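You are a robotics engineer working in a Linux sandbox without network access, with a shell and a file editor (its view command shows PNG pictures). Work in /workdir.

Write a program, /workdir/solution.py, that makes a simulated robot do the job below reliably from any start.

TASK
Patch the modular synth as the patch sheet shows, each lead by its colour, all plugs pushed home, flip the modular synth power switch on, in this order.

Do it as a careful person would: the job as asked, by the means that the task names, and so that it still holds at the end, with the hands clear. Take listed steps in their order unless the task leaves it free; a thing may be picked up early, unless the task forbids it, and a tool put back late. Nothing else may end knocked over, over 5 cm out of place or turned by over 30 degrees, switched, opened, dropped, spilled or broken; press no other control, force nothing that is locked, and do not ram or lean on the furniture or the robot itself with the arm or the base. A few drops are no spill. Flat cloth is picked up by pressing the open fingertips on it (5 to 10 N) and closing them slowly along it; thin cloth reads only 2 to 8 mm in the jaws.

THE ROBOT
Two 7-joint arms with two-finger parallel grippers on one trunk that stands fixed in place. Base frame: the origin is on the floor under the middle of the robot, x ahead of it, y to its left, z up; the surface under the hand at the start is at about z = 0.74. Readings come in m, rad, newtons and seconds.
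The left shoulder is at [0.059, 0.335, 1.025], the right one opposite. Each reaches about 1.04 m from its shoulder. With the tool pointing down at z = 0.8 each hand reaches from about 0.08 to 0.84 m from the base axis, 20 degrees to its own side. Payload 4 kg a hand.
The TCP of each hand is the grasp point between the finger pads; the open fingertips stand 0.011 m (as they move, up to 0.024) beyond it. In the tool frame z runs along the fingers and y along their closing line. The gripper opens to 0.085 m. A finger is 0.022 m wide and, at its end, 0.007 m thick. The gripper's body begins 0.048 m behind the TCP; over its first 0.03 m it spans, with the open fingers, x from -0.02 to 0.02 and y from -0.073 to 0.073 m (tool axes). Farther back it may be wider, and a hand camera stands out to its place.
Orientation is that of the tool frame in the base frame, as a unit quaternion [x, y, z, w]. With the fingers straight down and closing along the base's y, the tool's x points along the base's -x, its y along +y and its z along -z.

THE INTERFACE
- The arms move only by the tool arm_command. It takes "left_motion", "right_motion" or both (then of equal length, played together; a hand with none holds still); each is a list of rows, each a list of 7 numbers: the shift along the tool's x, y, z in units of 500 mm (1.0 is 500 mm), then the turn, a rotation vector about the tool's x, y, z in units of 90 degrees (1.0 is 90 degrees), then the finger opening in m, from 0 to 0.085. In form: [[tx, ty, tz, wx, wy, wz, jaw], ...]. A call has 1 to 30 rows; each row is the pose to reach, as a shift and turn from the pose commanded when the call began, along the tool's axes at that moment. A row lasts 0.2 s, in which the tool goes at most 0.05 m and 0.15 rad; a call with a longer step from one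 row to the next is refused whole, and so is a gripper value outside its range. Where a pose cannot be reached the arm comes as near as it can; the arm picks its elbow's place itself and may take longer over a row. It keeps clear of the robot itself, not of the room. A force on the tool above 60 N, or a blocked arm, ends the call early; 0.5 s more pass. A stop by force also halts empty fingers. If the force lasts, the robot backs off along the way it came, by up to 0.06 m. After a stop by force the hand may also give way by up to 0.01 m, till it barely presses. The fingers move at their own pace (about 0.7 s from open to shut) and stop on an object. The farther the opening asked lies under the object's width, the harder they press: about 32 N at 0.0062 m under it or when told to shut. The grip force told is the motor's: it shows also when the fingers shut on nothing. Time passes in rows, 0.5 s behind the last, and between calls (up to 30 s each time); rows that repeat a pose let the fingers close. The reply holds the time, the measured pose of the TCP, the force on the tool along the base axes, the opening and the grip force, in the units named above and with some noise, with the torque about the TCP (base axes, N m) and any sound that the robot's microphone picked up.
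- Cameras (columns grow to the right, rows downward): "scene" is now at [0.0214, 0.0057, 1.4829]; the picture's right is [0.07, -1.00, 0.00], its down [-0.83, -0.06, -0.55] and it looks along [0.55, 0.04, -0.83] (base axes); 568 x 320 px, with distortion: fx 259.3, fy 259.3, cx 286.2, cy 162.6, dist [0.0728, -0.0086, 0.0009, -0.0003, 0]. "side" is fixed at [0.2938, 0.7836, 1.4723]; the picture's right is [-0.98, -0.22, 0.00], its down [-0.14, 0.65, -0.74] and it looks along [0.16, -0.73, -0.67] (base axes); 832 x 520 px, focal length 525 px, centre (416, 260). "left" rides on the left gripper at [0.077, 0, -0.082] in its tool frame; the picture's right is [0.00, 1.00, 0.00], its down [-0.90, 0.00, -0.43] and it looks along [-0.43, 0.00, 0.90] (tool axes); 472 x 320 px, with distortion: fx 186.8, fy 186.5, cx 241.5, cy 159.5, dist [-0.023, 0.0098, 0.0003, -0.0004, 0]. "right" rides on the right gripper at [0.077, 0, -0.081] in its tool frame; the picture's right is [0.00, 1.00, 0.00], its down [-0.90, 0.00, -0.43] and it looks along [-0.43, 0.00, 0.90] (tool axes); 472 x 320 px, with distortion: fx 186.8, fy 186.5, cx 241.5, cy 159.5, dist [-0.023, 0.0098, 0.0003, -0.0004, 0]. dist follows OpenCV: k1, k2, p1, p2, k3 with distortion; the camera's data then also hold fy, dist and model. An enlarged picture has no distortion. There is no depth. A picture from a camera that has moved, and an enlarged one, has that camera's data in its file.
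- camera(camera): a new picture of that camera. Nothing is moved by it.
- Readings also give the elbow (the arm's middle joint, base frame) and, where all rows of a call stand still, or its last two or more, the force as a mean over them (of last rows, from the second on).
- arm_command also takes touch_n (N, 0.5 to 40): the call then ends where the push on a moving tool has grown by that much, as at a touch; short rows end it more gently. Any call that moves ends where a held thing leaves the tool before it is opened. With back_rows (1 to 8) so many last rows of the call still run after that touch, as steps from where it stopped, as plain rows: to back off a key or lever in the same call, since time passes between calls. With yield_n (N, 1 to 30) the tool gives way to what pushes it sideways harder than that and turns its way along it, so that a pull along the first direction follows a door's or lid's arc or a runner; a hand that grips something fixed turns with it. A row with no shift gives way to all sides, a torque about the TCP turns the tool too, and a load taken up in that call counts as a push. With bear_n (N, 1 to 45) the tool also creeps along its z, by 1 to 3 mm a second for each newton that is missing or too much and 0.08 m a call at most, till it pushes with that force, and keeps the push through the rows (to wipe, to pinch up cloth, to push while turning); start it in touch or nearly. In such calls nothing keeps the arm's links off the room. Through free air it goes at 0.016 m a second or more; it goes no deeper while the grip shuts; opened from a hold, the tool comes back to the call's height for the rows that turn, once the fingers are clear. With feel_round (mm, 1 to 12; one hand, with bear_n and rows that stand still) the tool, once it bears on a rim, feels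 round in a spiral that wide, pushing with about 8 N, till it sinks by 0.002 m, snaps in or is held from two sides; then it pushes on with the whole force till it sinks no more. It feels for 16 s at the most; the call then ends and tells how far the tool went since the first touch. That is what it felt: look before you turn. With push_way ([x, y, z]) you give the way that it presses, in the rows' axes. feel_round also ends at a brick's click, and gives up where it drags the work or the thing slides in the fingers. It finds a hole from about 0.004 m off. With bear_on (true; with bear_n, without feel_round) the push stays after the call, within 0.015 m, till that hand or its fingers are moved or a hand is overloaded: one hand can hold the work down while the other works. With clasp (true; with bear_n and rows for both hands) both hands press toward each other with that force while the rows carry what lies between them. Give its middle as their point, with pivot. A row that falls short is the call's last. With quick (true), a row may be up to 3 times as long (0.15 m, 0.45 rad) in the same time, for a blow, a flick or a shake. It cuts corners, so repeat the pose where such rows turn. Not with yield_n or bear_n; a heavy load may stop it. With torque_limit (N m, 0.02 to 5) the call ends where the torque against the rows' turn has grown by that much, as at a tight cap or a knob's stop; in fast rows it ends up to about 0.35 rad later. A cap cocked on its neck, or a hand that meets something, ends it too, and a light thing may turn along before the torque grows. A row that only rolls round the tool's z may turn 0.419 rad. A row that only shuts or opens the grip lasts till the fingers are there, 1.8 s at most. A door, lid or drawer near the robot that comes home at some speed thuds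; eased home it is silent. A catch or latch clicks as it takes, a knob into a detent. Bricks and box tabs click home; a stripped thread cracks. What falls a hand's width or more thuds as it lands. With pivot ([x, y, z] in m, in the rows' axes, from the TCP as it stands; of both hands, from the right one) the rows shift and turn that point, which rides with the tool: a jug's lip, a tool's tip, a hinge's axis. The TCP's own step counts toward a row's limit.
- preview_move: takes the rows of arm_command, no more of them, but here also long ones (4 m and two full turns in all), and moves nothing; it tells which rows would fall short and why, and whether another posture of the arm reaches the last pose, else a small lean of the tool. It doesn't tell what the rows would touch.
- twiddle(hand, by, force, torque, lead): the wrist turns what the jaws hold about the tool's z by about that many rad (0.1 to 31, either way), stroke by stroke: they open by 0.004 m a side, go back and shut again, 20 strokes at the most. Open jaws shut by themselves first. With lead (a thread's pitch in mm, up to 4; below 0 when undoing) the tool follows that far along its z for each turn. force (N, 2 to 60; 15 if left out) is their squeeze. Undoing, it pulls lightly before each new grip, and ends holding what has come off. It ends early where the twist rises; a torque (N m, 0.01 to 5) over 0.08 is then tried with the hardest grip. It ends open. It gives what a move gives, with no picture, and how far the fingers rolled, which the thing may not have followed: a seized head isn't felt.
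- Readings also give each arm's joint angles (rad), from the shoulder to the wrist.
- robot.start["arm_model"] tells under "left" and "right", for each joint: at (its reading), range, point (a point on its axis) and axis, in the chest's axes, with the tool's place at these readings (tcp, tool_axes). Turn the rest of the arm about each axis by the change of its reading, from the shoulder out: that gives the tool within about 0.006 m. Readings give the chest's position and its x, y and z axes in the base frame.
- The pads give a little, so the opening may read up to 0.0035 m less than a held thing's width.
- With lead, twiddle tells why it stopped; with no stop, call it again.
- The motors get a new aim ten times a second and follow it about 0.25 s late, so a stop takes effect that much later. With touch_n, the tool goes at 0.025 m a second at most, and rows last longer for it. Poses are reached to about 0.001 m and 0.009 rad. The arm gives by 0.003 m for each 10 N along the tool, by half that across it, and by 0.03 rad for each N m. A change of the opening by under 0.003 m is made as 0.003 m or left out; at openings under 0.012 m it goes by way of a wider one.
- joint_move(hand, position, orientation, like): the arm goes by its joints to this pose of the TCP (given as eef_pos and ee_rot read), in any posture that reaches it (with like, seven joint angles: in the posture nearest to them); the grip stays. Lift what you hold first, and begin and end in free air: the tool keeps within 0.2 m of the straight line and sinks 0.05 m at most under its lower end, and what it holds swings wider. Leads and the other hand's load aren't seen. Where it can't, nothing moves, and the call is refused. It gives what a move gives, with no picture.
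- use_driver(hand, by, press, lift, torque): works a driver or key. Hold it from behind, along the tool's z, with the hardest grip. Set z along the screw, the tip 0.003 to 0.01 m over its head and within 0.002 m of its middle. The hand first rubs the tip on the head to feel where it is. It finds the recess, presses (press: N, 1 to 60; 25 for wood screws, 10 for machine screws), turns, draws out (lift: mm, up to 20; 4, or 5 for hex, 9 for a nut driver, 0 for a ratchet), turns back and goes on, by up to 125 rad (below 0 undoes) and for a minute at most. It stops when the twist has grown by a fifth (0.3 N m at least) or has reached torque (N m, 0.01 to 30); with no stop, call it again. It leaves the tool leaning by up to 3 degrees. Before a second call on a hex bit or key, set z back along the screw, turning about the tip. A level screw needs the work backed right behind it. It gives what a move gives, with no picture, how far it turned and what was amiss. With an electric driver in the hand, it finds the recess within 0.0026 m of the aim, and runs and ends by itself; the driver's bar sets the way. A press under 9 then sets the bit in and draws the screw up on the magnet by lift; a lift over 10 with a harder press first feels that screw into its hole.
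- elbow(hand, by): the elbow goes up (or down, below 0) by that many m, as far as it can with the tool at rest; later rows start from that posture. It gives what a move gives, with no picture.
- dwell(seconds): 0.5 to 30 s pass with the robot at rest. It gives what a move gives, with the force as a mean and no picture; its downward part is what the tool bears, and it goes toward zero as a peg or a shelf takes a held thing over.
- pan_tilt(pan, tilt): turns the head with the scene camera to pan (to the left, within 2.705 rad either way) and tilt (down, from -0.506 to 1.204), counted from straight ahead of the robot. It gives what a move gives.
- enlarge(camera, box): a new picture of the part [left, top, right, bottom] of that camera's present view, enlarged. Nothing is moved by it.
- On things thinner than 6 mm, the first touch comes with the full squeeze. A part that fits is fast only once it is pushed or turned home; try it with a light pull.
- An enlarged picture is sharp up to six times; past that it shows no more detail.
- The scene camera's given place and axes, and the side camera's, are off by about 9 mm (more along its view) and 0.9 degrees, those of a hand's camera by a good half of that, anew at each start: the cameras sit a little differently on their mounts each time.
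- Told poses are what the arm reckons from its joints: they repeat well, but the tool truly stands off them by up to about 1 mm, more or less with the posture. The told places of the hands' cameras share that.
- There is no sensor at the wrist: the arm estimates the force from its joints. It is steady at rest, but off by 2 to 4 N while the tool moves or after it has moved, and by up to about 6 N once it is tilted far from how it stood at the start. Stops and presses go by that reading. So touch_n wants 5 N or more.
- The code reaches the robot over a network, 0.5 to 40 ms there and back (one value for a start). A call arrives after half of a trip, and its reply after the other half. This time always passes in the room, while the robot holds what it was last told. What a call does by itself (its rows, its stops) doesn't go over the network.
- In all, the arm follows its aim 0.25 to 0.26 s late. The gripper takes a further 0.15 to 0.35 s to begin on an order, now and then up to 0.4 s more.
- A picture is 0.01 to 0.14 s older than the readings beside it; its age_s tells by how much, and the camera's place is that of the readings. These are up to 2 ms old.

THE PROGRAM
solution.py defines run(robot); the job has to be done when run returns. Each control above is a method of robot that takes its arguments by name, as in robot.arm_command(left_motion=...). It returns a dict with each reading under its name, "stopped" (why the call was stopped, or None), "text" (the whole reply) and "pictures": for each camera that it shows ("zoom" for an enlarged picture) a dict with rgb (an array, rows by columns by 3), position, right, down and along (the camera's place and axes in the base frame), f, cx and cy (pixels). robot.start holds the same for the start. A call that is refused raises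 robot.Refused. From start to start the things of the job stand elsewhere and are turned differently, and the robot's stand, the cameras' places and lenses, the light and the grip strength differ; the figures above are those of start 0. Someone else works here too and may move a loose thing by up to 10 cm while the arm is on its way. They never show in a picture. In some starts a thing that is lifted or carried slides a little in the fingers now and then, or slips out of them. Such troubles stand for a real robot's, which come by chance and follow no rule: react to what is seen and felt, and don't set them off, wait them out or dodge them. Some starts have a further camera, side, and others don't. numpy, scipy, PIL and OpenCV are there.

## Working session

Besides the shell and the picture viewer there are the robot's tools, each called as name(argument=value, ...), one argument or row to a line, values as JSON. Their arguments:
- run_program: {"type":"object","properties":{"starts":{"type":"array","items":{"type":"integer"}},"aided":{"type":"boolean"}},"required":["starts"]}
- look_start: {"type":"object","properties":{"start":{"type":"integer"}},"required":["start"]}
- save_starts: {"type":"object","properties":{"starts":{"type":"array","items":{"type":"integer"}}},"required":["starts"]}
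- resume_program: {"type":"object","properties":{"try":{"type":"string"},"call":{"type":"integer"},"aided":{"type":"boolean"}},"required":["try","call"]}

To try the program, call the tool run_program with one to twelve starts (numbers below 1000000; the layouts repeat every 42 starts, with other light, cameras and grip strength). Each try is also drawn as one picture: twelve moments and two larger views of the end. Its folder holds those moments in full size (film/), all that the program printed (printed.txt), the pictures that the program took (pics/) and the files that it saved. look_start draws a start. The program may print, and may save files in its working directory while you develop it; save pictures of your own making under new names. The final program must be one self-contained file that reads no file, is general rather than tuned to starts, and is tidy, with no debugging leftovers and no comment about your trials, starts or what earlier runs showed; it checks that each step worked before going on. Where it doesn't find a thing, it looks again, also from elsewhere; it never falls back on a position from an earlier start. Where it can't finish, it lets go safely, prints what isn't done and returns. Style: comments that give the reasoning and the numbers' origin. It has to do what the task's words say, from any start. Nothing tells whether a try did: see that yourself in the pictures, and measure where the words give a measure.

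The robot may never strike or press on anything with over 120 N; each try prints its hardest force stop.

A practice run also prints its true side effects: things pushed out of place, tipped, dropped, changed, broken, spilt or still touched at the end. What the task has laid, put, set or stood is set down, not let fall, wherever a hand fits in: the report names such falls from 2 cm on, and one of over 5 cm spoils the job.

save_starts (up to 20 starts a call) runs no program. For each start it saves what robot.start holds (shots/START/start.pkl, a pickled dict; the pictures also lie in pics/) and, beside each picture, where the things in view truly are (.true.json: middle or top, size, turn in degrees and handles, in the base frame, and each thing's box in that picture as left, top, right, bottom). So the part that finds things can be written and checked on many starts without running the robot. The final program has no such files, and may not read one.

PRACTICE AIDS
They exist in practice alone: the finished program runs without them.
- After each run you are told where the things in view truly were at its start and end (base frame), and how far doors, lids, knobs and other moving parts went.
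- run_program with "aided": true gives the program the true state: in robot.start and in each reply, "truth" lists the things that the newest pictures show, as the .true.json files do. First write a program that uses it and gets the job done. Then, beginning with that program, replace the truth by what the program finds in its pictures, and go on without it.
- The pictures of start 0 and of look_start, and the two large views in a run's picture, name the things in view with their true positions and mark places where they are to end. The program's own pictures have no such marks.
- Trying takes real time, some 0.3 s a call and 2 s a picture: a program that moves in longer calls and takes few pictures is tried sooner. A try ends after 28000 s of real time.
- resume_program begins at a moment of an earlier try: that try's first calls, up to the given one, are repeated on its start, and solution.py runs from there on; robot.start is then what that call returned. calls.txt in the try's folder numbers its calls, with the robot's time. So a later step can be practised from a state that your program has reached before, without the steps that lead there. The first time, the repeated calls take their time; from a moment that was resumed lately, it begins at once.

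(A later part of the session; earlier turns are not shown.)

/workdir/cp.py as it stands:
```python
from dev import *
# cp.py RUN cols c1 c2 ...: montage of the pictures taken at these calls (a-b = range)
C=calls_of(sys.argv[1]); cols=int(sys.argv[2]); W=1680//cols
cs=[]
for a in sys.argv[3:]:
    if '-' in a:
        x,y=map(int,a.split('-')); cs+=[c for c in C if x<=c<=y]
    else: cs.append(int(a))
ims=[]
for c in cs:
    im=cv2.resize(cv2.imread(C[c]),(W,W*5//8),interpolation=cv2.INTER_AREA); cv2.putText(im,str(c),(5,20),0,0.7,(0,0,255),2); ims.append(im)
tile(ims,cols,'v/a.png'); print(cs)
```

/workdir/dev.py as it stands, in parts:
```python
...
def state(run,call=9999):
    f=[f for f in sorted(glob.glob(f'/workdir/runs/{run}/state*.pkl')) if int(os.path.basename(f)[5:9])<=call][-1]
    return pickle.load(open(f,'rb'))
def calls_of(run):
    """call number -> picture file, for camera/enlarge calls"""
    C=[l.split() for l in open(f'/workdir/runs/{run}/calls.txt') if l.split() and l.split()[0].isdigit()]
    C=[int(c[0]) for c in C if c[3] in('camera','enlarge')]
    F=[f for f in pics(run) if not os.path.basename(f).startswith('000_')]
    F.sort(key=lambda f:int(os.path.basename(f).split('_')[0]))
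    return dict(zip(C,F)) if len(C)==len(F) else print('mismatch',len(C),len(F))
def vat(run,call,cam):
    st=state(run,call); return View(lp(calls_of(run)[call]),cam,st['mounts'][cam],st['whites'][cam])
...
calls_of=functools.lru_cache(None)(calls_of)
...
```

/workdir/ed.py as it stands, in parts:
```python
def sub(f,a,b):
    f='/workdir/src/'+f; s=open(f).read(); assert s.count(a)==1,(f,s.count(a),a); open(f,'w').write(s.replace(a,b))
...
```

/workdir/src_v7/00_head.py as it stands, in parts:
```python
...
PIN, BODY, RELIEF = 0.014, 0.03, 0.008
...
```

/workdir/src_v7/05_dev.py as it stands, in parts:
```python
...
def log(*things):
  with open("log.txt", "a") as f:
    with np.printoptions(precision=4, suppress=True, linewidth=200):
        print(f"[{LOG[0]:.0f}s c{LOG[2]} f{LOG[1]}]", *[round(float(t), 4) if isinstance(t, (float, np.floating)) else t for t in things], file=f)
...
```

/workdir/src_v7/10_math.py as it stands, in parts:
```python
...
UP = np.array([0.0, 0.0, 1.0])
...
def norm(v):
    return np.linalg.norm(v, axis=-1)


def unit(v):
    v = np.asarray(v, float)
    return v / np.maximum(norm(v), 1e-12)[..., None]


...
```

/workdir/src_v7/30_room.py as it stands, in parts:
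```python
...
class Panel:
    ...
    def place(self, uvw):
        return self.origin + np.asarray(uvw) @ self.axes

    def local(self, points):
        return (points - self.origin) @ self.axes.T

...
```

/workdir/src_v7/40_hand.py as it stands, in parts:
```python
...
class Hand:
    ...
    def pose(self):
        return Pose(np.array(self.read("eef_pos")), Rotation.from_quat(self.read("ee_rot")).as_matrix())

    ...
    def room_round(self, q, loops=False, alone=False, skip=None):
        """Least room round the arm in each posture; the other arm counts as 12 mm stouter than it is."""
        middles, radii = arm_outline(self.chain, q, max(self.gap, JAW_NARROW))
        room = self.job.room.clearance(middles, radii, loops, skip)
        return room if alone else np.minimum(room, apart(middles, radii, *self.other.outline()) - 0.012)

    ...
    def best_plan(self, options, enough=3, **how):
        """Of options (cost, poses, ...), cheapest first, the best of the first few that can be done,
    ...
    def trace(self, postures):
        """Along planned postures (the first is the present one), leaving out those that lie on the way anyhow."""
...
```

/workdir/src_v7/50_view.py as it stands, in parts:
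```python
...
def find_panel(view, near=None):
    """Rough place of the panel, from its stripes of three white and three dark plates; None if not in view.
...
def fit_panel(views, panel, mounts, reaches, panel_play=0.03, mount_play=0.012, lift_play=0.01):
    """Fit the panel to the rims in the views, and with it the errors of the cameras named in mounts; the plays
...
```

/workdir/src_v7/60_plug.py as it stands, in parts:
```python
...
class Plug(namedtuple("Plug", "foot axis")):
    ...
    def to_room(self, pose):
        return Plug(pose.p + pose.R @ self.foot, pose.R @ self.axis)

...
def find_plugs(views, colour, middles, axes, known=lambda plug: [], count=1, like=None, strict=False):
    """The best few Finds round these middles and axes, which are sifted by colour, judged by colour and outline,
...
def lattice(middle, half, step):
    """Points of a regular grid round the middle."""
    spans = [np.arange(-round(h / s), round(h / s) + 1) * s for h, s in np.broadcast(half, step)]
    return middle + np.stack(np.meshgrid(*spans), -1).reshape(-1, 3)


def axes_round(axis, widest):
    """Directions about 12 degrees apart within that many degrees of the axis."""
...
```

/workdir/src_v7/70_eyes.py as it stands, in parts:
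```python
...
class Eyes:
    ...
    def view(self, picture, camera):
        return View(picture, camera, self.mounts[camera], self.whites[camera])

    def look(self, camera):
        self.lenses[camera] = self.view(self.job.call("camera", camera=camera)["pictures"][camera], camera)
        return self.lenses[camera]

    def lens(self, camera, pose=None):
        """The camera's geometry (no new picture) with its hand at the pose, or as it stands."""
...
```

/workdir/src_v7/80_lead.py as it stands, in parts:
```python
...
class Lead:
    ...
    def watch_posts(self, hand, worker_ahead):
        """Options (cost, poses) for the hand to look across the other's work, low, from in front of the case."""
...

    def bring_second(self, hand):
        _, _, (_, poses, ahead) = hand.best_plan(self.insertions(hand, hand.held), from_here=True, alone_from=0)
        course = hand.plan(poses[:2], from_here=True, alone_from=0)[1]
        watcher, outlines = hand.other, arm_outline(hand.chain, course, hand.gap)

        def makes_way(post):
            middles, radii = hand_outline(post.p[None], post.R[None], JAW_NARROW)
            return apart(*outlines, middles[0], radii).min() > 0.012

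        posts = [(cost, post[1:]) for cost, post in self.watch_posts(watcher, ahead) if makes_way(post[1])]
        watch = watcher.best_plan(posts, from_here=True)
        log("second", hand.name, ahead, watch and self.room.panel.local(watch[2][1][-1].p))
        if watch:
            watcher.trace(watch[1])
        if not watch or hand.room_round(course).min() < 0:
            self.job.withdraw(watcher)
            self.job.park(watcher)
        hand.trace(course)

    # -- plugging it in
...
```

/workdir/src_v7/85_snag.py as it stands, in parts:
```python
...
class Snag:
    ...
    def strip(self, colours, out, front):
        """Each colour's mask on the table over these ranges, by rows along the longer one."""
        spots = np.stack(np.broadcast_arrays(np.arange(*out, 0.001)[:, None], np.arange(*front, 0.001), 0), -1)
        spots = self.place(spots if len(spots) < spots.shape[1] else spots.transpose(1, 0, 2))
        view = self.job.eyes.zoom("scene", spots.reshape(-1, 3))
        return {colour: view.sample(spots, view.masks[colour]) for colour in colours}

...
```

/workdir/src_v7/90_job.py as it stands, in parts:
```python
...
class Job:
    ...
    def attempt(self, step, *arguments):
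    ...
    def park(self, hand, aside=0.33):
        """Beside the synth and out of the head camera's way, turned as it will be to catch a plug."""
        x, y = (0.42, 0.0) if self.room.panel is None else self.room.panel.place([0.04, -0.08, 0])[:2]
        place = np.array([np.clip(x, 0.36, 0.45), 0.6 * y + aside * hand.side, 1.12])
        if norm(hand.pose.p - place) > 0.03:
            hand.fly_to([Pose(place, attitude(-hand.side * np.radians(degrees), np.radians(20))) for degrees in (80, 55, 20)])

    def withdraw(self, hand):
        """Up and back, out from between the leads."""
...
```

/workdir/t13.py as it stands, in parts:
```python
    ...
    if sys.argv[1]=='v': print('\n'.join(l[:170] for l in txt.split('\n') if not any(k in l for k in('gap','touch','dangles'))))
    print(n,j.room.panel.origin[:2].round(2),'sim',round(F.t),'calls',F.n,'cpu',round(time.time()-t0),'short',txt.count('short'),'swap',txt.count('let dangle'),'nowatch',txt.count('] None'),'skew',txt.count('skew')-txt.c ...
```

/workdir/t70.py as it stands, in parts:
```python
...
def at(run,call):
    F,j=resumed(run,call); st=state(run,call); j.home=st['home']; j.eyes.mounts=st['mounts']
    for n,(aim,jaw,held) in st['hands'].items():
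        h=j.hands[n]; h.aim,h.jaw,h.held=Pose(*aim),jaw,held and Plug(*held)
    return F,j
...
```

```bash
cd /workdir && export OMP_NUM_THREADS=1 && python - <<'E'
from ed import *
sub('80_lead.py','''    def bring_second(self, hand):
        _, _,''','''    def bring_second(self, hand):
        """The hand that is free again goes to watch; where there is no short way to its post, by way of its parking place."""
        _, _,''')
sub('80_lead.py','''        if not watch or hand.room_round(course).min() < 0:
            self.job.withdraw(watcher)
            self.job.park(watcher)
        hand.trace(course)
''','''            if hand.room_round(course).min() > 0:
                return hand.trace(course)
        self.job.withdraw(watcher)
        self.job.park(watcher)
        hand.trace(course)
        watch = watcher.best_plan(self.watch_posts(watcher, ahead))
        log("roundabout", watch and self.room.panel.local(watch[2][1][-1].p))
        if watch and self.job.attempt(watcher.fly, watch[1][0]):
            watcher.trace(watch[1])
''')
E
sed -i "s/'nowatch',txt.count('] None')/'round',txt.count('roundabout'),'nowatch',txt.count('roundabout None')/" t13.py; ./build.sh; (time python t13.py q 19 31 2 > v/k1.txt) 2>&1 | grep real & python t13.py q 20 29 11 > v/k2.txt; wait; cat v/k1.txt v/k2.txt; cat src/72_survey.py
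```

```text
real	1m45.767s
19 [ 0.39 -0.06] sim 477 calls 333 cpu 35 short 0 swap 2 round 1 nowatch 0 skew 0 pinned 0 tr  
31 [0.42 0.  ] sim 550 calls 366 cpu 35 short 1 swap 3 round 3 nowatch 0 skew 0 pinned 0 tr  
2 [ 0.44 -0.06] sim 471 calls 307 cpu 32 short 0 swap 0 round 2 nowatch 0 skew 0 pinned 0 tr  
20 [ 0.61 -0.06] sim 471 calls 322 cpu 29 short 0 swap 1 round 2 nowatch 0 skew 0 pinned 0 tr  
29 [0.56 0.08] sim 502 calls 329 cpu 29 short 0 swap 1 round 2 nowatch 0 skew 0 pinned 0 tr  
11 [0.47 0.01] sim 513 calls 348 cpu 33 short 0 swap 2 round 2 nowatch 0 skew 0 pinned 0 tr  
# ---------------------------------------------------------------- the survey

class Survey:
    """Finds the synth and the sheet and keeps track of them, calibrates the cameras and reads the sheet."""

    def __init__(self, job):
        self.job, self.eyes, self.room = job, job.eyes, job.room

    def zoom_on(self, camera, panel):
        return self.eyes.zoom(camera, panel.place(lattice(np.zeros(3), (0.17, 0.1, 0), 0.01)))

    def find_synth(self):
        """Roughly, with the head's camera; if it is not in sight, the head looks round the table."""
        panel = find_panel(self.eyes.look("scene"))
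        for y in (0, 0.35, -0.35):
            panel = panel or find_panel(self.eyes.turn_head(np.array([0.55, y, TABLE_Z])))
        if not panel:
            raise Trouble("the synth is not to be seen")
        self.room.panel = panel
        # Aimed a little behind the panel, the head has the leads and the sheet in view too.
        self.room.sheet = find_sheet(self.eyes.turn_head(panel.place([0.05, 0.06, 0])), self.room)

    def calibrate(self):
        """The cameras sit some 6 mm and half a degree off their told places, and a jack forgives under 2 mm.
        Views of the panel from differently turned hands tell each camera's error from the panel's own place."""
        views = []
        for hand in self.job.hands.values():
            taken = 0
            for u, heading, tilt, distance in ((0.0, -10, -15, 0.26), (-0.08, 45, -5, 0.23), (-0.05, -60, 15, 0.21),
                                               (-0.06, -90, 30, 0.21), (0.0, -35, -10, 0.22), (-0.05, 20, 15, 0.22)):
                axes = attitude(np.radians(heading) * hand.side, np.radians(tilt))
                try:
                    hand.fly_to([self.eyes.facing(hand, self.room.panel.place([u * hand.side, 0, 0]), axes, distance)])
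                except Trouble:
                    continue
                views.append(self.eyes.look(hand.name))
                if len(views) == 1:
                    self.room.panel = find_panel(views[0], self.room.panel) or self.room.panel
                taken += 1
                if taken == 4:
                    break
            self.job.park(hand)
            if taken < 2:
                raise Trouble(f"the {hand.name} hand cannot look at the panel")
        hands = {name: np.zeros(6) for name in self.job.hands}
        # A wide search gets there from further off, a narrow one meets fewer false edges: the better fit counts.
        panel, mounts, agreed = max((fit_panel(views, self.room.panel, hands, (wide, 0.018, 0.012, 0.008, 0.004, 0.002))
                                     for wide in (0.018, 0.025)), key=lambda fit: fit[2])
        for view in views:
            view.remount(mounts[view.camera])
        # The head's camera may be 30 mm off at the panel: begin from where it sees the stripes itself.
        scene = self.zoom_on("scene", self.room.panel)
        offset = panel.origin - (find_panel(self.eyes.lenses["scene"], panel) or panel).origin
        _, head, head_agreed = fit_panel([scene], panel, {"scene": np.r_[offset @ scene.R, 0, 0, 0]}, (0.02, 0.008, 0.004, 0.002), 1e-5)
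        log("calibrated", panel.origin, panel.yaw, agreed, head_agreed, {k: v * 1e3 for k, v in {**mounts, **head}.items()})
        if min(agreed, head_agreed) < 0.7:
            raise Trouble("the cameras could not be calibrated")
        self.room.panel = panel
        self.eyes.mounts.update(mounts, **head)
        self.eyes.learn_whites(views + [scene], panel)

    def refit(self, views, panel):
        """Take the panel to be where the views show it, within 10 mm of the given one, if they show it well enough."""
        height = self.room.panel.origin[2]
        panel, _, agreed = fit_panel(views, Panel((*panel.origin[:2], height), panel.yaw), {}, (0.01, 0.005, 0.002), 0.005, lift_play=1e-4)
        log("synth", [v.camera for v in views], (panel.origin - self.room.panel.origin) * 1e3, panel.yaw - self.room.panel.yaw, agreed)
        if agreed > 0.3:    # leads, fingers and their shadows hide up to half of the rims
            self.room.panel = panel
        return agreed > 0.3

    def follow_synth(self):
        """The synth stands loose: 7 N sideways slide it, and someone may move it."""
        if not self.refit([self.zoom_on("scene", self.room.panel)], self.room.panel):
            for camera in self.eyes.mounts:
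                panel = find_panel(self.eyes.look(camera))
                if panel and self.refit([self.zoom_on(camera, panel)], panel):
                    break

    def zoom_on_sheet(self, camera, sheet):
        return self.eyes.zoom(camera, sheet[0] + on_sheet([-0.08, 1.08], [[-0.08], [1.08]]).reshape(-1, 3) @ sheet[1])

    def follow_sheet(self):
        """Its stand is loose too. A place that is further off than someone would move it is a false find."""
        sheet = find_sheet(self.eyes.look("scene"), self.room)
        sheet = fit_sheet(self.zoom_on_sheet("scene", sheet), sheet)
        log("sheet", (sheet[0] - self.room.sheet[0]) * 1e3, np.degrees(np.arcsin(np.cross(self.room.sheet[1][0], sheet[1][0])[2])))
        if norm(sheet[0] - self.room.sheet[0]) < 0.15:
            self.room.sheet = sheet

    def register(self):
        """The hand cameras' errors as the arms now stand, found on the panel itself, so that the arms' own
        errors of about 1 mm drop out."""
        panel = self.room.panel
        views = [self.eyes.look(name) for name in self.job.hands if self.eyes.lens(name).shows(panel.place(plate_rims()[0])).mean() > 0.3]
        if not views or not self.refit(views, panel):
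            raise Trouble("the synth is not where it was")
        mounts = dict(self.eyes.mounts)
        for view in views:
            _, fitted, agreed = fit_panel([view], self.room.panel, {view.camera: mounts[view.camera]}, (0.004, 0.002), 1e-6, 0.002)
            log("registered", view.camera, (fitted[view.camera] - mounts[view.camera]) * 1e3, agreed)
            mounts.update(fitted if agreed > 0.3 else {})
        return mounts

    def read_patch(self):
        """With the head's camera, and failing that with a hand's from near by."""
        for hand in (None, None, *self.job.hands.values()):
            self.room.sheet = find_sheet(self.eyes.look("scene"), self.room)
            foot, axes = self.room.sheet
            if hand:
                tool = attitude(np.arctan2(-axes[2, 1], -axes[2, 0]), np.radians(25))
                hand.fly_to([self.eyes.facing(hand, foot + 0.14 * axes[1], tool, d) for d in (0.36, 0.32, 0.4)])
            view = self.zoom_on_sheet(hand.name if hand else "scene", self.room.sheet)
            sheet = fit_sheet(view, self.room.sheet)
            patch = read_sheet(view, sheet)
            if hand:
                self.job.park(hand)
            if patch:
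                self.room.sheet = sheet
                return patch
        raise Trouble("the patch sheet could not be read")

    def lamp_lit(self):
        """Lit, the power lamp (4 mm) outshines the white plates; unlit it has under half their brightness."""
        panel = self.room.panel
        spots = panel.place(lattice(np.array([*LAMP, 0.002]), (0.006, 0.006, 0), 0.0005)).reshape(25, 25, 3)
        views = self.eyes.zooms(spots.reshape(-1, 3))
        shine = [cv2.erode(view.sample(spots)[..., 1], np.ones((5, 5), np.uint8)).max() / min(view.white[1], 235) for view in views]
        log("LAMP", [v.camera for v in views], shine)
        return max(shine, default=0) > 0.9
```

```bash
cd /workdir && awk '{c=substr($2,2)+0} c>=1060 && c<=1275' runs/056_start199/log.txt | cut -c1-150 | grep -v "registered\|push" | head -90
```

```text
[1287s c1062 f125] HEARD : thud
[1296s c1068 f125] in_hand left 0.5049 [12.6079 -0.5078 42.3099] 39.4193 -0.0025 [30, 11] 0.0118
[1296s c1071 f126] in_air 0.8011 [ 0.3183 -0.0234  0.9783] [-0.0899  0.4768 -0.8744] [37, 16, 0]
[1296s c1071 f127] dangles [-0.0695  0.0107  0.0272]
[1296s c1071 f127] catch right 6.3491 [-0.0251  0.9997  0.    ]
[1310s c1076 f127] in_air 0.7632 [ 0.3187 -0.0249  0.9809] [-0.0813  0.4773 -0.875 ] [30, 33]
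[1312s c1079 f128] in_air 0.7621 [ 0.3187 -0.0251  0.9813] [-0.0852  0.4791 -0.8736] [30, 37]
[1317s c1082 f129] gap 0.0111 33.6
[1317s c1084 f129] in_hand left 0.5018 [12.6233  0.0837 43.0133] 38.6622 0.0087 [28, 10] 0.0118
[1317s c1086 f130] in_hand right 0.6354 [10.1585  1.3512 36.4021] 40.0251 0.0072 [38, 17] 0.0111
[1317s c1087 f131] synth ['scene'] [ 0.0041 -0.0071 -0.02  ] -0.0 0.8177
[1330s c1093 f131] bring right 3.435 [0.0622 0.9981 0.    ] [ 0.016 -0.105  0.09 ]
[1330s c1095 f131] synth ['left', 'right'] [ 0.9112 -0.2768  0.0771] -0.0013 0.5795
[1330s c1097 f131] in_hand right 0.5791 [13.6415  0.4936 32.8716] 48.6449 0.0128 [27, 25] 0.0111
[1330s c1097 f132] align True [-1.0495 -6.8913 16.3498] [-0.0148 -0.15   -0.9886]
[1333s c1100 f132] in_hand right 0.4205 [13.8647  0.6617 33.0584] 51.0245 0.0069 [25, 9] 0.0111
[1333s c1100 f133] align True [ 0.4673 -0.479   5.8439] [ 0.0069 -0.0392 -0.9992]
[1336s c1104 f133] in_hand right 0.4732 [12.4226  1.1215 33.3111] 52.2184 0.0204 [24, 6] 0.0111
[1336s c1104 f134] height [ 0.17    1.5776 13.2883] [-0.0181 -0.0221 -0.9996]
[1340s c1105 f134] felt stopped in row 5 (right hand): it sank and bears again, or is held from two sides; the commanded pose is now the measured one
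[1340s c1107 f134] in_hand right 0.3885 [18.5751 -1.3103 30.5876] 52.9266 0.0199 [24, 2] 0.0111
[1340s c1107 f135] height [ 2.0835 -5.6792  2.6945] [-0.0151 -0.0392 -0.9991]
[1342s c1108 f135] TROUBLE the pin does not find the jack
[1342s c1109 f135] synth ['scene'] [-0.84    0.299  -0.0148] 0.0012 0.5521
[1342s c1111 f135] in_hand left 0.6116 [13.4193 -1.0498 39.6224] 46.5185 -0.0145 [37, 9] 0.0111
[1342s c1113 f136] in_hand right 0.3636 [12.795   1.126  33.9623] 49.6293 0.0035 [13, 8] 0.0111
[1342s c1114 f137] synth ['scene'] [-0.0912  0.0095 -0.014 ] 0.0 0.5521
[1352s c1118 f137] bring right 3.4313 [0.0623 0.9981 0.    ] [ 0.016 -0.105  0.09 ]
[1352s c1120 f137] synth ['left', 'right'] [ 1.0316 -0.2628  0.2137] -0.0007 0.5993
[1352s c1122 f137] in_hand right 0.5497 [13.2087  0.8243 33.0304] 51.6643 0.0157 [25, 25] 0.0111
[1352s c1122 f138] align True [-2.5056  5.8784 18.5951] [ 0.0026  0.0215 -0.9998]
[1354s c1125 f138] in_hand right 0.4858 [ 9.7167  2.5426 35.7647] 44.7715 0.0577 [21, 10] 0.0111
[1354s c1125 f139] align True [-2.2315  5.7061  6.2256] [-0.0335  0.1215 -0.992 ]
[1356s c1128 f139] in_hand right 0.6253 [14.0977  0.3793 32.6028] 54.7753 -0.0046 [24, 26] 0.0111
[1356s c1128 f140] align True [ 2.449  -7.9987  3.8497] [ 0.0568 -0.1744 -0.983 ]
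[1358s c1131 f140] in_hand right 0.5074 [13.7595  0.6489 32.605 ] 48.9456 0.0207 [21, 16] 0.0111
[1358s c1131 f141] align True [1.0554 2.6126 6.7225] [-0.0085  0.1042 -0.9945]
[1361s c1135 f141] in_hand right 0.4238 [13.2237  0.6439 32.7773] 49.9266 0.0152 [27, 6] 0.0111
[1361s c1135 f142] height [-0.1665 -0.1289  9.1744] [-0.0041 -0.0158 -0.9999]
[1372s c1141 f142] HEARD : snap
[1375s c1144 f142] second left [-0.063 -0.998  0.   ] [ 0.1   -0.105  0.125]
[1384s c1150 f142] synth ['left', 'right'] [-0.502  -0.5138 -0.1392] -0.0013 0.5223
[1384s c1152 f142] in_hand left 0.6748 [13.5194 -1.1736 39.4182] 49.5984 -0.0139 [20, 31] 0.0111
[1384s c1152 f143] align True [ 0.5057  1.4996 16.3373] [ 0.0074  0.0551 -0.9985]
[1386s c1155 f143] in_hand left 0.6799 [14.9621 -1.0347 38.218 ] 53.3831 -0.0014 [17, 32] 0.0111
[1386s c1155 f144] align True [0.8126 2.6488 5.0613] [ 0.0177  0.0646 -0.9978]
[1388s c1158 f144] in_hand left 0.5888 [11.2731 -2.2291 39.7265] 54.3477 -0.0221 [19, 27] 0.0111
[1388s c1158 f145] align True [-1.194  -3.2163  7.3441] [-0.0223  0.0149 -0.9996]
[1390s c1161 f145] in_hand left 0.6436 [15.13   -0.8387 37.5285] 57.5833 0.0092 [24, 29] 0.0111
[1390s c1161 f146] align True [1.9352 5.1229 2.6585] [ 0.0384  0.0581 -0.9976]
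[1393s c1165 f146] in_hand left 0.5816 [14.6177 -1.0751 37.3145] 55.3832 0.0037 [21, 30] 0.0111
[1393s c1165 f147] height [ 0.4131 -0.9876 14.0751] [-0.007  -0.0384 -0.9992]
[1412s c1166 f147] felt None
[1412s c1168 f147] in_hand left 0.7666 [ 8.3582 -1.2632 41.9108] 38.3751 0.0049 [35, 31] 0.0111
[1412s c1168 f148] height [  2.361  -12.6639  12.7413] [-0.0363 -0.3378 -0.9405]
[1414s c1169 f148] TROUBLE the pin does not find the jack
[1418s c1172 f148] HEARD : pop
[1418s c1173 f148] synth ['scene'] [0.4675 0.4717 0.0071] 0.0596 0.1094
[1418s c1175 f148] synth ['scene'] [ -39.8166 -592.7086   -0.0021] -0.6796 0.0573
[1418s c1178 f148] synth ['right'] [310.3872  99.8763  -0.0107] -0.7455 0.1209
[1418s c1178 f148] second left [ 0.1961 -0.9806  0.    ] [ 0.1   -0.105  0.125]
[1430s c1185 f148] synth ['left', 'right'] [-2.0519 -4.0545  0.0024] 0.0107 0.1929
[1430s c1185 f148] TROUBLE the synth is not where it was
[1434s c1189 f148] synth ['scene'] [0.3939 0.1258 0.0043] 0.0585 0.0833
[1434s c1191 f148] synth ['scene'] [  11.5645 -634.1015    0.0028] -0.6836 0.0417
[1434s c1193 f148] synth ['left'] [ 345.6594 -246.4336   -0.0124] -0.3844 0.1243
[1434s c1195 f148] synth ['right'] [-62.0375 270.7816  -0.0032] -0.7404 0.0729
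[1434s c1195 f148] second left [ 0.1961 -0.9806  0.    ] [ 0.1   -0.105  0.125]
[1447s c1203 f148] synth ['left', 'right'] [-2.3781 -3.6066  0.0046] 0.0152 0.1961
[1447s c1203 f148] TROUBLE the synth is not where it was
[1451s c1207 f148] synth ['scene'] [-0.1257  1.015   0.0037] 0.0644 0.1302
[1451s c1209 f148] synth ['scene'] [ 136.7866 -706.6357   -0.0012] -0.3683 0.0677
[1451s c1211 f148] synth ['left'] [ 386.9505 -265.1231   -0.0057] -0.4084 0.1557
[1451s c1213 f148] synth ['right'] [-217.0173   36.2727    0.0004] -0.6799 0.0319
[1451s c1213 f148] second left [-0.0644 -0.9979  0.    ] [ 0.1   -0.105  0.125]
[1463s c1220 f148] synth ['left', 'right'] [-5.3458 -4.4299  0.0317] 0.0071 0.1748
[1463s c1220 f148] TROUBLE the synth is not where it was
[1468s c1224 f148] synth ['scene'] [ 1.3462 -1.7187  0.0024] 0.0497 0.0938
[1468s c1226 f148] synth ['scene'] [   2.9224 -628.6968    0.0004] -0.6476 0.0469
[1468s c1228 f148] synth ['left'] [ 346.498  -356.1087   -0.0244] 0.8715 0.0677
[1468s c1230 f148] synth ['right'] [-44.7336 272.4485  -0.0042] -0.7588 0.0625
[1468s c1230 f148] second left [0.9806 0.1961 0.    ] [ 0.16  -0.105  0.125]
[1486s c1239 f148] synth ['left', 'right'] [-22.316   -8.298   -0.0949] -0.1549 0.5699
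[1486s c1241 f148] in_hand left 0.6533 [12.5841 -0.3967 26.6129] 85.258 0.0174 [33, 10] 0.0111
[1486s c1241 f149] align True [-1.967  -3.7686 29.4458] [-0.7157 -0.137  -0.6848]
[1490s c1243 f149] TROUBLE the hand is hindered over the jack
[1494s c1247 f149] synth ['scene'] [-2.7228  0.1367 -0.0176] -0.0032 0.75
[1503s c1252 f149] gap 0.0 26.9
[1503s c1252 f149] TROUBLE the fingers missed the plug
[1507s c1256 f149] synth ['scene'] [ 0.0517  0.2054 -0.0148] 0.0003 0.75
```

```bash
cd /workdir && sed -n '/^def plate_rims/,$p' src/50_view.py; grep -h " synth " runs/0[3-5]*_start*/log.txt | python -c "
import sys,re
for l in sys.stdin:
    n=[float(x) for x in re.findall(r'-?\d+\.\d*(?:e-?\d+)?',l.split('synth')[1])]
    if n[-1]>.3 and (n[0]**2+n[1]**2)**.5>4: print(l.strip())
" | head; grep -H " sheet " runs/038_start*/log.txt runs/052_start*/log.txt| python -c "
import sys,re
for l in sys.stdin:
    n=[float(x) for x in re.findall(r'-?\d+\.\d*(?:e-?\d+)?',l.split(' sheet')[1])]
    if (n[0]**2+n[1]**2)**.5>6: print(l.strip())
" | head; grep -c "not where it was" runs/0[35][2-8]_start*/log.txt | grep -v ":0"
```

```text
def plate_rims():
    """Points on the rims of the white plates and the way out of the plate there, in panel axes."""
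    rims = [((c * PITCH + s * PLATE[0], t * PLATE[1], 0), (s, 0, 0))
            for c in (-2, 0, 2) for s in (-1, 1) for t in np.linspace(-0.88, 0.88, 23)]
    rims += [((c * PITCH + t * PLATE[0], s * PLATE[1], 0), (0, s, 0))
             for c in (-2, 0, 2) for s in (-1, 1) for t in np.linspace(-0.75, 0.75, 9)]
    return np.array(rims).transpose(1, 0, 2)


def seen_rims(view, panel, reach):
    """The plates' rims as the view shows them, sought within reach (m): their points, pixels and normals."""
    local, outwards = plate_rims()
    keep = view.shows(panel.place(local), 3)
    local, outwards = local[keep], outwards[keep] @ panel.axes
    if not len(local):
        return local, np.zeros((0, 2)), np.zeros((0, 2))
    points = panel.place(local)
    pixels, normals = image_normals(view, points, np.cross(outwards, UP), outwards)
    reach = max(2.0, reach * view.f[0] / np.median(view.depth(points)))
    pixels, slope = falling_edges(view.rgb.min(2).astype(np.float32), pixels, normals, reach)
    keep = slope > max(4, 0.3 * np.percentile(slope, 80))
    return local[keep], pixels[keep], normals[keep]


def fit_panel(views, panel, mounts, reaches, panel_play=0.03, mount_play=0.012, lift_play=0.01):
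    """Fit the panel to the rims in the views, and with it the errors of the cameras named in mounts; the plays
    (m) say how far each may be off. Gives the panel, the mounts and the share of rim points that agree."""
    names = list(mounts)
    first = x = np.concatenate([panel.origin, [panel.yaw], *(mounts[name] for name in names)])
    play = np.r_[panel_play, panel_play, min(lift_play, panel_play), 5 * panel_play, np.tile(mount_play * np.repeat([1, 1.7], 3), len(names))]

    def unpack(x):
        fitted = dict(zip(names, x[4:].reshape(-1, 6)))
        for view in views:
            if view.camera in fitted:
                view.remount(fitted[view.camera])
        return Panel(x[:3], x[3]), fitted

    def rim_misses(x):
        trial = unpack(x)[0]
        return np.concatenate([((view.project(trial.place(local)) - pixels) * normals).sum(1)
                               for view, (local, pixels, normals) in zip(views, seen)])

    for reach in reaches:
        seen = [seen_rims(view, unpack(x)[0], reach) for view in views]
        x = least_squares(lambda x: np.r_[softened(rim_misses(x), max(0.6, reach * 200)), (x - first) / play],
                          x, x_scale=0.001, max_nfev=25).x
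    panel, fitted = unpack(x)
    in_view = sum(view.shows(panel.place(plate_rims()[0]), 3).sum() for view in views)
    return panel, fitted, (abs(rim_misses(x)) < 1).sum() / max(in_view, 40)


[414s c323 f29] synth ['left', 'right'] [ 3.429  -2.1295 -0.1578] -0.0031 0.5167
[442s c344 f31] synth ['scene'] [-4.1652  1.5629 -0.0062] 0.0049 0.9948
[725s c600 f68] synth ['scene'] [-4.3545  0.991  -0.0301] -0.0076 0.9792
runs/052_start188/log.txt:2
runs/056_start199/log.txt:3Traceback (most recent call last):
  File "<string>", line 5, in <module>
    if n[-1]>.3 and (n[0]**2+n[1]**2)**.5>4: print(l.strip())
       ~^^^^
IndexError: list index out of range
```

```bash
cd /workdir && sed -n '1,/^def plate_rims/p' src/50_view.py; grep -B3 -A3 "not where it was" runs/052_start188/log.txt | cut -c1-170; grep -il "someone\|moved" runs/*/printed.txt runs/*/calls.txt 2>/dev/null | head
```

```text
# ---------------------------------------------------------------- pictures

class View:
    """A picture with its camera. mount is the error of that camera's told pose (shift and turn, own axes),
    white the colour that it gives to the white face plates."""

    def __init__(self, picture, camera, mount, white=(200, 200, 200)):
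        self.rgb, self.camera, self.white = np.ascontiguousarray(picture["rgb"]), camera, np.array(white, np.float32)
        self.hidden = np.zeros(self.rgb.shape[:2], np.float32)
        self.told = Pose(np.array(picture["position"], float),
                         orthonormal(np.array([picture["right"], picture["down"], picture["along"]]).T))
        self.f = np.array([picture["f"], picture.get("fy", picture["f"])])
        self.middle = np.array([picture["cx"], picture["cy"]]) - 0.5     # array indices count pixel middles
        self.dist = np.array(picture.get("dist", np.zeros(5)), float)
        self.size = np.array(self.rgb.shape[1::-1])
        self.remount(mount)

    def remount(self, mount):
        self.p, self.R = self.told.p + self.told.R @ mount[:3], self.told.R @ rotation(mount[3:])

    def depth(self, points):
        return (points - self.p) @ self.R[:, 2]

    def project(self, points):
        local = (np.asarray(points) - self.p) @ self.R
        x, y = np.moveaxis(np.clip(local[..., :2] / np.maximum(local[..., 2:], 1e-6), -2, 2), -1, 0)
        k1, k2, p1, p2, k3 = self.dist
        r = x * x + y * y
        g = 1 + r * (k1 + r * (k2 + r * k3))
        return self.middle + self.f * np.stack([x * g + 2 * p1 * x * y + p2 * (r + 2 * x * x),
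                                                y * g + p1 * (r + 2 * y * y) + 2 * p2 * x * y], -1)

    def ray(self, pixels):
        pixels = np.asarray(pixels, float)
        flat = ((pixels - self.middle) / self.f).reshape(-1, 1, 2)
        flat = cv2.undistortPoints(flat, np.eye(3), self.dist).reshape(pixels.shape)
        return unit(np.concatenate([flat, np.ones_like(flat[..., :1])], -1) @ self.R.T)

    def on_level(self, pixels, z):
        rays = self.ray(pixels)
        return self.p + rays * (z - self.p[2]) / rays[..., 2:]

    def shows(self, points, border=0):
        pixels = self.project(points)
        return ((pixels >= border) & (pixels <= self.size - 1 - border)).all(-1) & (self.depth(points) > 0.02)

    def sample(self, points, image=None):
        """The image's values at a 2-d array of points in the room; 0 outside the picture."""
        return lookup(self.rgb if image is None else image, self.project(points))

    def tints(self, rgb):
        """Red against green and yellow against blue, as logarithms: free of brightness and colour cast."""
        r, g, b = np.moveaxis(np.log((rgb + np.float32(5)) / (self.white + 5)), -1, 0)
        return np.stack([(r - g) / 2 ** 0.5, (r + g - 2 * b) / 6 ** 0.5], -1)

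    def hide(self, corners):
        """Mark what lies behind the solid with these corners as unknown."""
        cv2.fillConvexPoly(self.hidden, cv2.convexHull(np.round(self.project(corners)).astype(np.int32)), 1)

    @cached_property
    def smooth(self):
        return cv2.GaussianBlur(self.rgb.astype(np.float32), (0, 0), 0.7)

    @cached_property
    def masks(self):
        """For each colour, from 0 to 1 at each pixel: is it nearer to that than to any other, to the backdrops and to grey?"""
        tints = self.tints(self.smooth)
        off = np.array([tint_distance(tints, tint) for tint in (*COLOURS.values(), *BACKDROPS.values())] + [norm(tints)])
        nearest, next_nearest = np.partition(off, 1, axis=0)[:2]
        leads = np.where(off > nearest, nearest, next_nearest) - off
        return dict(zip(COLOURS, (np.clip(0.5 + leads / 0.25, 0, 1) * np.clip(3 - off / 0.15, 0, 1)).astype(np.float32)))

    def likeness(self, colour):
        """The mask, and at 0.7 what may be that colour in the shade: upright faces get less of the warm lamp
        than the panel does, so that pink passes for purple and orange for wood. In the dark all tints fade."""
        rgb, tint = cv2.GaussianBlur(self.smooth, (0, 0), 0.7), np.array(COLOURS[colour])
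        bright = rgb.mean(-1)
        spread = 0.06 ** 2 * np.eye(2) + 0.2 ** 2 * np.outer(WARMER, WARMER) + 0.15 ** 2 * np.outer(tint, tint)
        off = self.tints(rgb) * (1 + 4 / (bright[..., None] + 3)) - (tint - 0.1 * WARMER)
        off = np.sqrt((off @ np.linalg.inv(spread) * off).sum(-1))
        shaded = np.clip(2.2 - 0.7 * off, 0, 1) * np.clip((0.7 - bright / self.white.mean()) / 0.15, 0, 1)
        return np.maximum(self.masks[colour], 0.7 * shaded).astype(np.float32)

    @cached_property
    def shades(self):
        """Logarithms of the colours, with brightness counting for a third: facets and shadows differ mostly in that."""
        logs = np.log(self.rgb + np.float32(12))
        return logs - 0.65 * logs.mean(-1, keepdims=True)

    def grain(self, blur):
        """The edges at that blur (pixels): their normals as vectors of the doubled angle, of length 1 where they are plain."""
        smooth = cv2.GaussianBlur(self.shades, (0, 0), blur)
        down, right = np.gradient(smooth * 2.5 * blur, axis=(0, 1))     # so scaled, a step reads as its height
        doubled = np.stack([(right * right - down * down).sum(-1), (2 * right * down).sum(-1)], -1)
        return (doubled / (norm(doubled)[..., None] + 0.15 ** 2)).astype(np.float32)

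    def scale(self, point):
        """Pixels a metre."""
        return self.f[0] / max(self.depth(point), 0.05)


def tint_distance(tints, tint):
    """Distance from a colour, which gloss may wash out and shade may deepen by a quarter."""
    tint = np.array(tint, np.float32)
    return norm(tints - np.clip(tints @ tint / (tint @ tint), 0.85, 1.25)[..., None] * tint)


def lookup(image, pixels, outside=0):
    pixels = pixels.astype(np.float32)
    return np.concatenate([cv2.remap(image, part[..., 0], part[..., 1], cv2.INTER_LINEAR, borderValue=outside)
                           for part in np.array_split(pixels, len(pixels) // 30000 + 1)])     # OpenCV's limit on rows


def falling_edges(image, pixels, normals, reach):
    """Along each normal, within reach pixels, the place where the image falls most steeply, and that slope."""
    offsets = np.arange(-reach - 1, reach + 1.01, 0.25)
    tangents = normals[:, ::-1] * [1, -1]
    lines = pixels[:, None] + offsets[:, None] * normals[:, None]
    profile = np.mean([lookup(image, lines + k * tangents[:, None], np.nan) for k in (-1, 0, 1)], 0)
    slope = -4 * ndimage.gaussian_filter1d(profile, 3, axis=1, order=1, mode="nearest")
    row, best = np.arange(len(slope)), np.nan_to_num(slope[:, 3:-3]).argmax(1) + 3
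    a, b, c = slope[row, best - 1], slope[row, best], slope[row, best + 1]
    found = offsets[best] + 0.125 * np.clip((a - c) / np.minimum(a - 2 * b + c, -1e-9), -1, 1)
    return pixels + np.nan_to_num(found)[:, None] * normals, np.where((b >= a) & (b >= c), b, 0)


def softened(misses, slack):
    """Misses for a least-squares fit in which those far beyond slack (false edges) hardly count."""
    return np.sign(misses) * slack * np.sqrt(np.log1p((misses / slack) ** 2))


def image_normals(view, points, tangents, outwards):
    pixels = view.project(points)
    along = unit(view.project(points + 0.001 * tangents) - pixels)
    normals = along[:, ::-1] * [1, -1]
    return pixels, normals * np.sign(((view.project(points + 0.001 * outwards) - pixels) * normals).sum(1))[:, None]


# ---------------------------------------------------------------- the panel

def find_panel(view, near=None):
    """Rough place of the panel, from its stripes of three white and three dark plates; None if not in view.
    With near, only places within 50 mm and 8 degrees of that panel count."""
    step = 0.004
    grid = np.arange(-190, 190) * step
    bright = np.log(view.rgb.min(2) + np.float32(12))
    # The white plates are about twice as bright as the dark ones; gloss and shadows take from that at close range.
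    best, found = 0.3 if near else 0.55, None
    for yaw in near.yaw + np.radians(np.arange(-8, 9, 2)) if near else np.radians(np.arange(-45, 46, 2.5)):
        trial = Panel((0.55, 0, TABLE_Z + PANEL_HEIGHT), yaw)
        points = trial.place(np.stack(np.broadcast_arrays(grid, grid[90:-90, None], 0), -1))
        patch = cv2.blur(view.sample(points, bright), (11, 12))
        at = {(c, j): np.roll(patch, (-j, -round((c - 2) * PITCH / step)), (0, 1)) for c in range(6) for j in (-28, -14, 0, 14, 28)}
        score = sum(np.min([at[c, j] for c in (0, 2, 4)], 0) - np.max([at[c, j] for c in (1, 3, 5)], 0) for j in (-14, 0, 14)) / 3
        score += 0.05 * sum(at[c, j] - at[c, 2 * j] for c in (0, 2, 4) for j in (-14, 14))
        for u in (-2 * PITCH, 3 * PITCH):
            score[~view.shows(points + u * trial.axes[0], 4)] = 0
        if near:
            score[norm(points - near.origin) > 0.05] = 0
        if score.max() > best:
            best, found = score.max(), Panel(points[np.unravel_index(score.argmax(), score.shape)], yaw)
    return found


def plate_rims():
[442s c353 f31] snag {'yellow': 0.0, 'green': 0.0, 'blue': 0.0, 'red': 0.0, 'purple': 0.0, 'orange': 0.0, 'pink': 0.0}
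[442s c354 f31] snag {'yellow': 0.0, 'green': 0.0, 'blue': 0.0, 'red': 0.0, 'purple': 0.0, 'orange': 0.0, 'pink': 0.0}
[454s c358 f31] lying [(0.3212304583637198, array([ 0.0151, -0.0034,  0.    ]), array([ 0.1007, -0.9949, -0.0002]), [5])]
[454s c358 f31] TROUBLE the plug is not where it was
[459s c363 f31] synth ['scene'] [-0.0426 -0.0747  0.0003] 0.0001 0.9948
[463s c365 f31] synth ['scene'] [-0.0044  0.0106  0.0011] 0.0 0.9948
[463s c367 f31] sheet [-0.0066  0.0064  0.0014] 0.0005
--
[805s c671 f77] push 9.7 [-2.2 -0.2 17.2] 1
[808s c674 f77] second left [ 1.     -0.0054  0.    ] [ 0.158 -0.135  0.09 ]
[822s c682 f77] synth ['left', 'right'] [ 3.6976 -0.6186 -0.0138] 0.0019 0.2466
[822s c682 f77] TROUBLE the synth is not where it was
[825s c686 f77] synth ['scene'] [-2.8712  0.7006 -0.001 ] 0.0035 0.3021
[825s c686 f77] second left [ 1.     -0.0019  0.    ] [ 0.188 -0.105  0.125]
[830s c691 f77] synth ['left', 'right'] [ 0.816  -1.3343 -0.0786] -0.0032 0.3984
runs/011_start0/printed.txt
runs/043_start19/printed.txt
runs/049_start8/printed.txt
```

```bash
cd /workdir && export OMP_NUM_THREADS=1 && python - <<'E'
from ed import *
sub('50_view.py','''def find_panel(view, near=None):
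    """Rough place of the panel, from its stripes of three white and three dark plates; None if not in view.
    With near, only places within 50 mm and 8 degrees of that panel count."""''','''def find_panel(view, near=None, shift=0.05, turn=8):
    """Rough place of the panel, from its stripes of three white and three dark plates; None if not in view.
    With near, only places within that shift and that turn (degrees) of the given panel count."""''')
sub('50_view.py','np.arange(-8, 9, 2)) if near','np.arange(-turn, turn + 1, 2)) if near')
sub('50_view.py','near.origin) > 0.05] = 0','near.origin) > shift] = 0')
E
./build.sh; grep -n "def vat" -A12 dev.py; cat > t71.py <<'E'
from t70 import *
run='056_start199'; F,j=at(run,1150); C=calls_of(run); st=state(run,1150)
print(j.room.panel.origin,j.room.panel.yaw)
for c in [c for c in C if 1173<=c<=1247]:
    cam=[l for l in open(f'runs/{run}/calls.txt') if l.split()[0].strip('.:')==str(c)][0]
    if 'enlarge' in cam: continue
    cam=[k for k in('scene','left','right') if k in cam][0]
    v=vat(run,c,cam); p=find_panel(v,j.room.panel,.15,24)
    if p:
        p2,_,ag=fit_panel([v],p,{},(0.01,.005,.002),.005,lift_play=1e-4)
    print(c,cam,p and (p.origin.round(3),round(p.yaw,3),p2.origin.round(3),round(p2.yaw,3),round(ag,2)))
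E
python t71.py; python cp.py 056_start199 4 1173-1178 1189-1190
```

```text
39:def vat(run,call,cam):
40-    st=state(run,call); return View(lp(calls_of(run)[call]),cam,st['mounts'][cam],st['whites'][cam])
41-def withmask(v,c): return np.hstack([v.rgb[...,::-1],cv2.cvtColor((v.masks[c]*255).astype(np.uint8),cv2.COLOR_GRAY2BGR)])
42-log=lambda *a: (lambda o: None)(print(f"[{LOG[0]:.0f}s c0 f0]",*[round(float(t),4) if isinstance(t,(float,np.floating)) else t for t in a]))
43-
44-import functools
45-calls_of=functools.lru_cache(None)(calls_of)
46-CAM={'s':'scene','l':'left','r':'right'}
47-def vv(run,spec):
48-    return vat(run,int(spec[:-1]),CAM[spec[-1]])
[0.4144 0.0118 0.8013] -0.06307876077266915
[1173, 1174, 1175, 1176, 1177, 1178, 1189, 1190]Traceback (most recent call last):
  File "/workdir/t71.py", line 7, in <module>
    cam=[k for k in('scene','left','right') if k in cam][0]
        ~~~~~~~~~~~~~~~~~~~~~~~~~~~~~~~~~~~~~~~~~~~~~~~~^^^
IndexError: list index out of range
```

View /workdir/v/a.png

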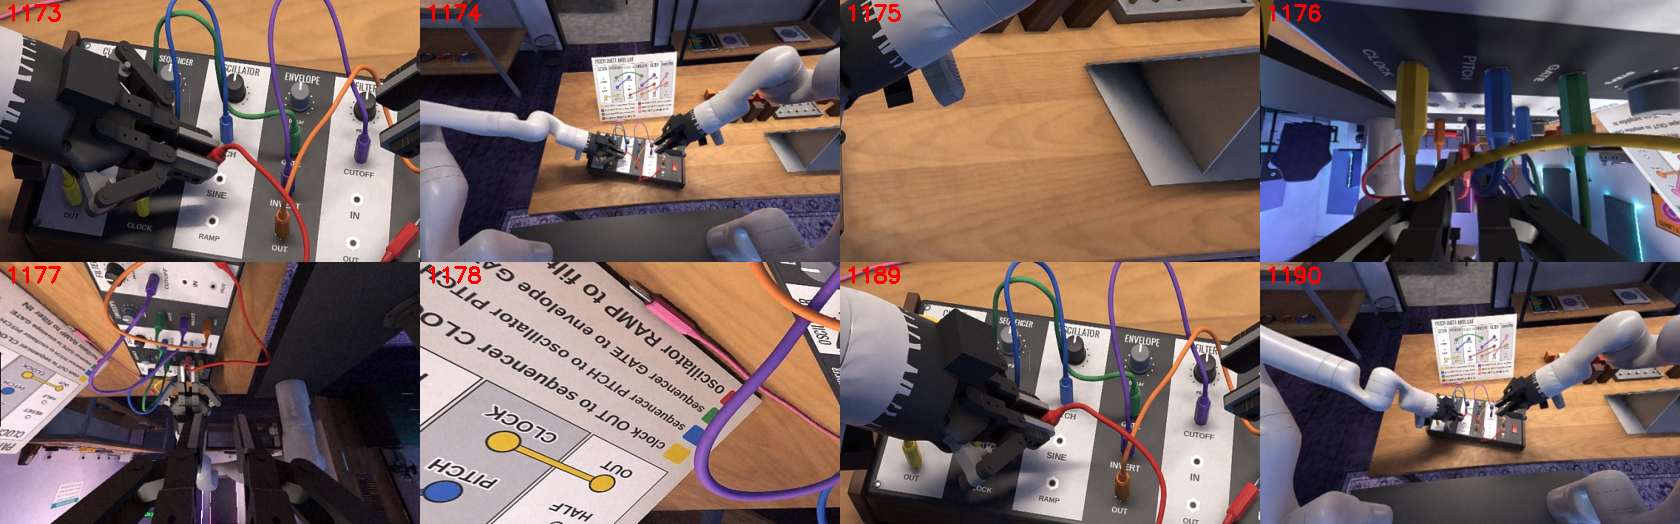

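```bash
cd /workdir && export OMP_NUM_THREADS=1 && python - <<'E'
from ed import *
sub('72_survey.py','panel = find_panel(self.eyes.look(camera))\n                if panel and','panel = find_panel(self.eyes.look(camera), self.room.panel, 0.15, 24)\n                if panel and')
E
./build.sh; grep -h "dangles" runs/038_start*/log.txt runs/052_start*/log.txt runs/056_start*/log.txt | python -c "
import sys,re,numpy as np
A=np.array([[float(x) for x in re.findall(r'-?\d+\.\d*(?:e-?\d+)?',l.split('dangles')[1])] for l in sys.stdin]);print(len(A));print(np.percentile(A,[0,2,10,50,90,98,100],axis=0).round(3))"
grep -H "dangling plug is not" runs/038_start*/log.txt runs/052_start*/log.txt runs/056_start*/log.txt | cut -c1-120
cat > t72.py <<'E'
from t70 import *
for run,call,c,hn in(('056_start19',675,'blue','left'),('056_start19',694,'blue','left'),('056_start199',541,'red',None),('056_start199',1393,'red',None),('056_start199',1403,'red',None)):
    F,j=at(run,call); C=calls_of(run); holder=[h for h in j.hands.values() if h.held is not None][0]
    near = holder.held.to_room(holder.pose).at(-BODY) + 0.055 * unit(holder.pose.R[:, 2] * [1, 1, 0]) - 0.26 * UP
    cs=[k for k in C if call-3<k<=call]; cams=['scene',holder.name,holder.other.name]
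    print(run,call,state(run,call)['call'],holder.name,near.round(3),cs)
    def camof(k):
        p=np.array(lp(C[k])['position']); return min(cams,key=lambda n:norm(j.eyes.lens(n).p-p))
    views=[vat(run,k,camof(k)) for k in cs]; print([v.camera for v in views])
    for mid,half,step in((near,(.09,.09,.06),.004),(near+.05*UP,(.15,.15,.12),.005)):
        t=time.time(); f=find_plugs(views,c,lattice(mid,half,step),axes_round(-UP,110)); print('  ',[(round(x.score,2),(x.plug.at(-BODY/2)-near).round(3),x.plug.axis.round(2),x.agree) for x in f],round(time.time()-t,1))
E
python t72.py
```

```text
218
[[-0.07  -0.055 -0.019]
 [-0.027 -0.031 -0.014]
 [-0.012 -0.014 -0.009]
 [-0.002 -0.002  0.007]
 [ 0.016  0.016  0.028]
 [ 0.028  0.032  0.043]
 [ 0.055  0.054  0.071]]
runs/052_start199/log.txt:[462s c388 f48] TROUBLE the dangling plug is not to be seen at rest
runs/052_start199/log.txt:[501s c425 f56] TROUBLE the dangling plug is not to be seen at rest
runs/052_start199/log.txt:[542s c462 f64] TROUBLE the dangling plug is not to be seen at rest
runs/056_start19/log.txt:[870s c675 f39] TROUBLE the dangling plug is not to be seen
runs/056_start19/log.txt:[880s c685 f41] TROUBLE the dangling plug is not to be seen
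runs/056_start19/log.txt:[891s c694 f43] TROUBLE the dangling plug is not to be seen
runs/056_start19/log.txt:[901s c703 f45] TROUBLE the dangling plug is not to be seen
runs/056_start19/log.txt:[912s c712 f47] TROUBLE the dangling plug is not to be seen
runs/056_start199/log.txt:[648s c541 f51] TROUBLE the dangling plug is not to be seen at rest
runs/056_start199/log.txt:[1664s c1393 f172] TROUBLE the dangling plug is not to be seen
runs/056_start199/log.txt:[1677s c1403 f174] TROUBLE the dangling plug is not to be seen
056_start19 675 669 left [ 0.395 -0.009  0.97 ] [673, 674, 675]
['scene', 'left', 'right']
   [(np.float64(0.48), array([0.017, 0.007, 0.065]), array([-0.72,  0.48, -0.5 ]), [38, 0, 0])] 2.4
   [(np.float64(0.92), array([0.005, 0.006, 0.081]), array([-0.72,  0.47, -0.51]), [32, 38, 2])] 1.8
056_start19 694 688 left [ 0.41  -0.01   0.971] [692, 693, 694]
['scene', 'left', 'right']
   [(np.float64(0.53), array([0.01 , 0.002, 0.067]), array([-0.35, -0.09, -0.93]), [9, 36, 2])] 2.5
   [(np.float64(0.93), array([0.002, 0.008, 0.082]), array([-0.86,  0.18, -0.48]), [38, 38, 3])] 2.4
056_start199 541 512 right [ 0.408 -0.029  0.991] [539, 540]
['scene', 'left']
   [(np.float64(0.78), array([ 0.002,  0.013, -0.013]), array([ 0.02, -0.02, -1.  ]), [37, 30])] 1.4
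   [(np.float64(0.77), array([ 0.002,  0.013, -0.011]), array([ 0.02, -0.03, -1.  ]), [31, 38])] 1.6
056_start199 1393 1387 right [ 0.405 -0.044  0.97 ] [1391, 1392, 1393]
['scene', 'right', 'left']
   [(np.float64(0.4), array([ 0.029, -0.045, -0.053]), array([-0.71, -0.07, -0.7 ]), [28, 0, 6])] 2.5
   [(np.float64(0.41), array([-0.13 , -0.011,  0.156]), array([ 0.48, -0.2 , -0.86]), [29, 13, 0])] 2.4
056_start199 1403 1397 right [ 0.387 -0.044  0.971] [1401, 1402, 1403]
['scene', 'right', 'left']
   [(np.float64(0.28), array([-0.074, -0.006, -0.069]), array([-0.18, -0.77, -0.62]), [3, 0, 36])] 2.6
   [(np.float64(0.35), array([-0.109, -0.062,  0.151]), array([ 0.18,  0.05, -0.98]), [15, 5, 0])] 2.3
```

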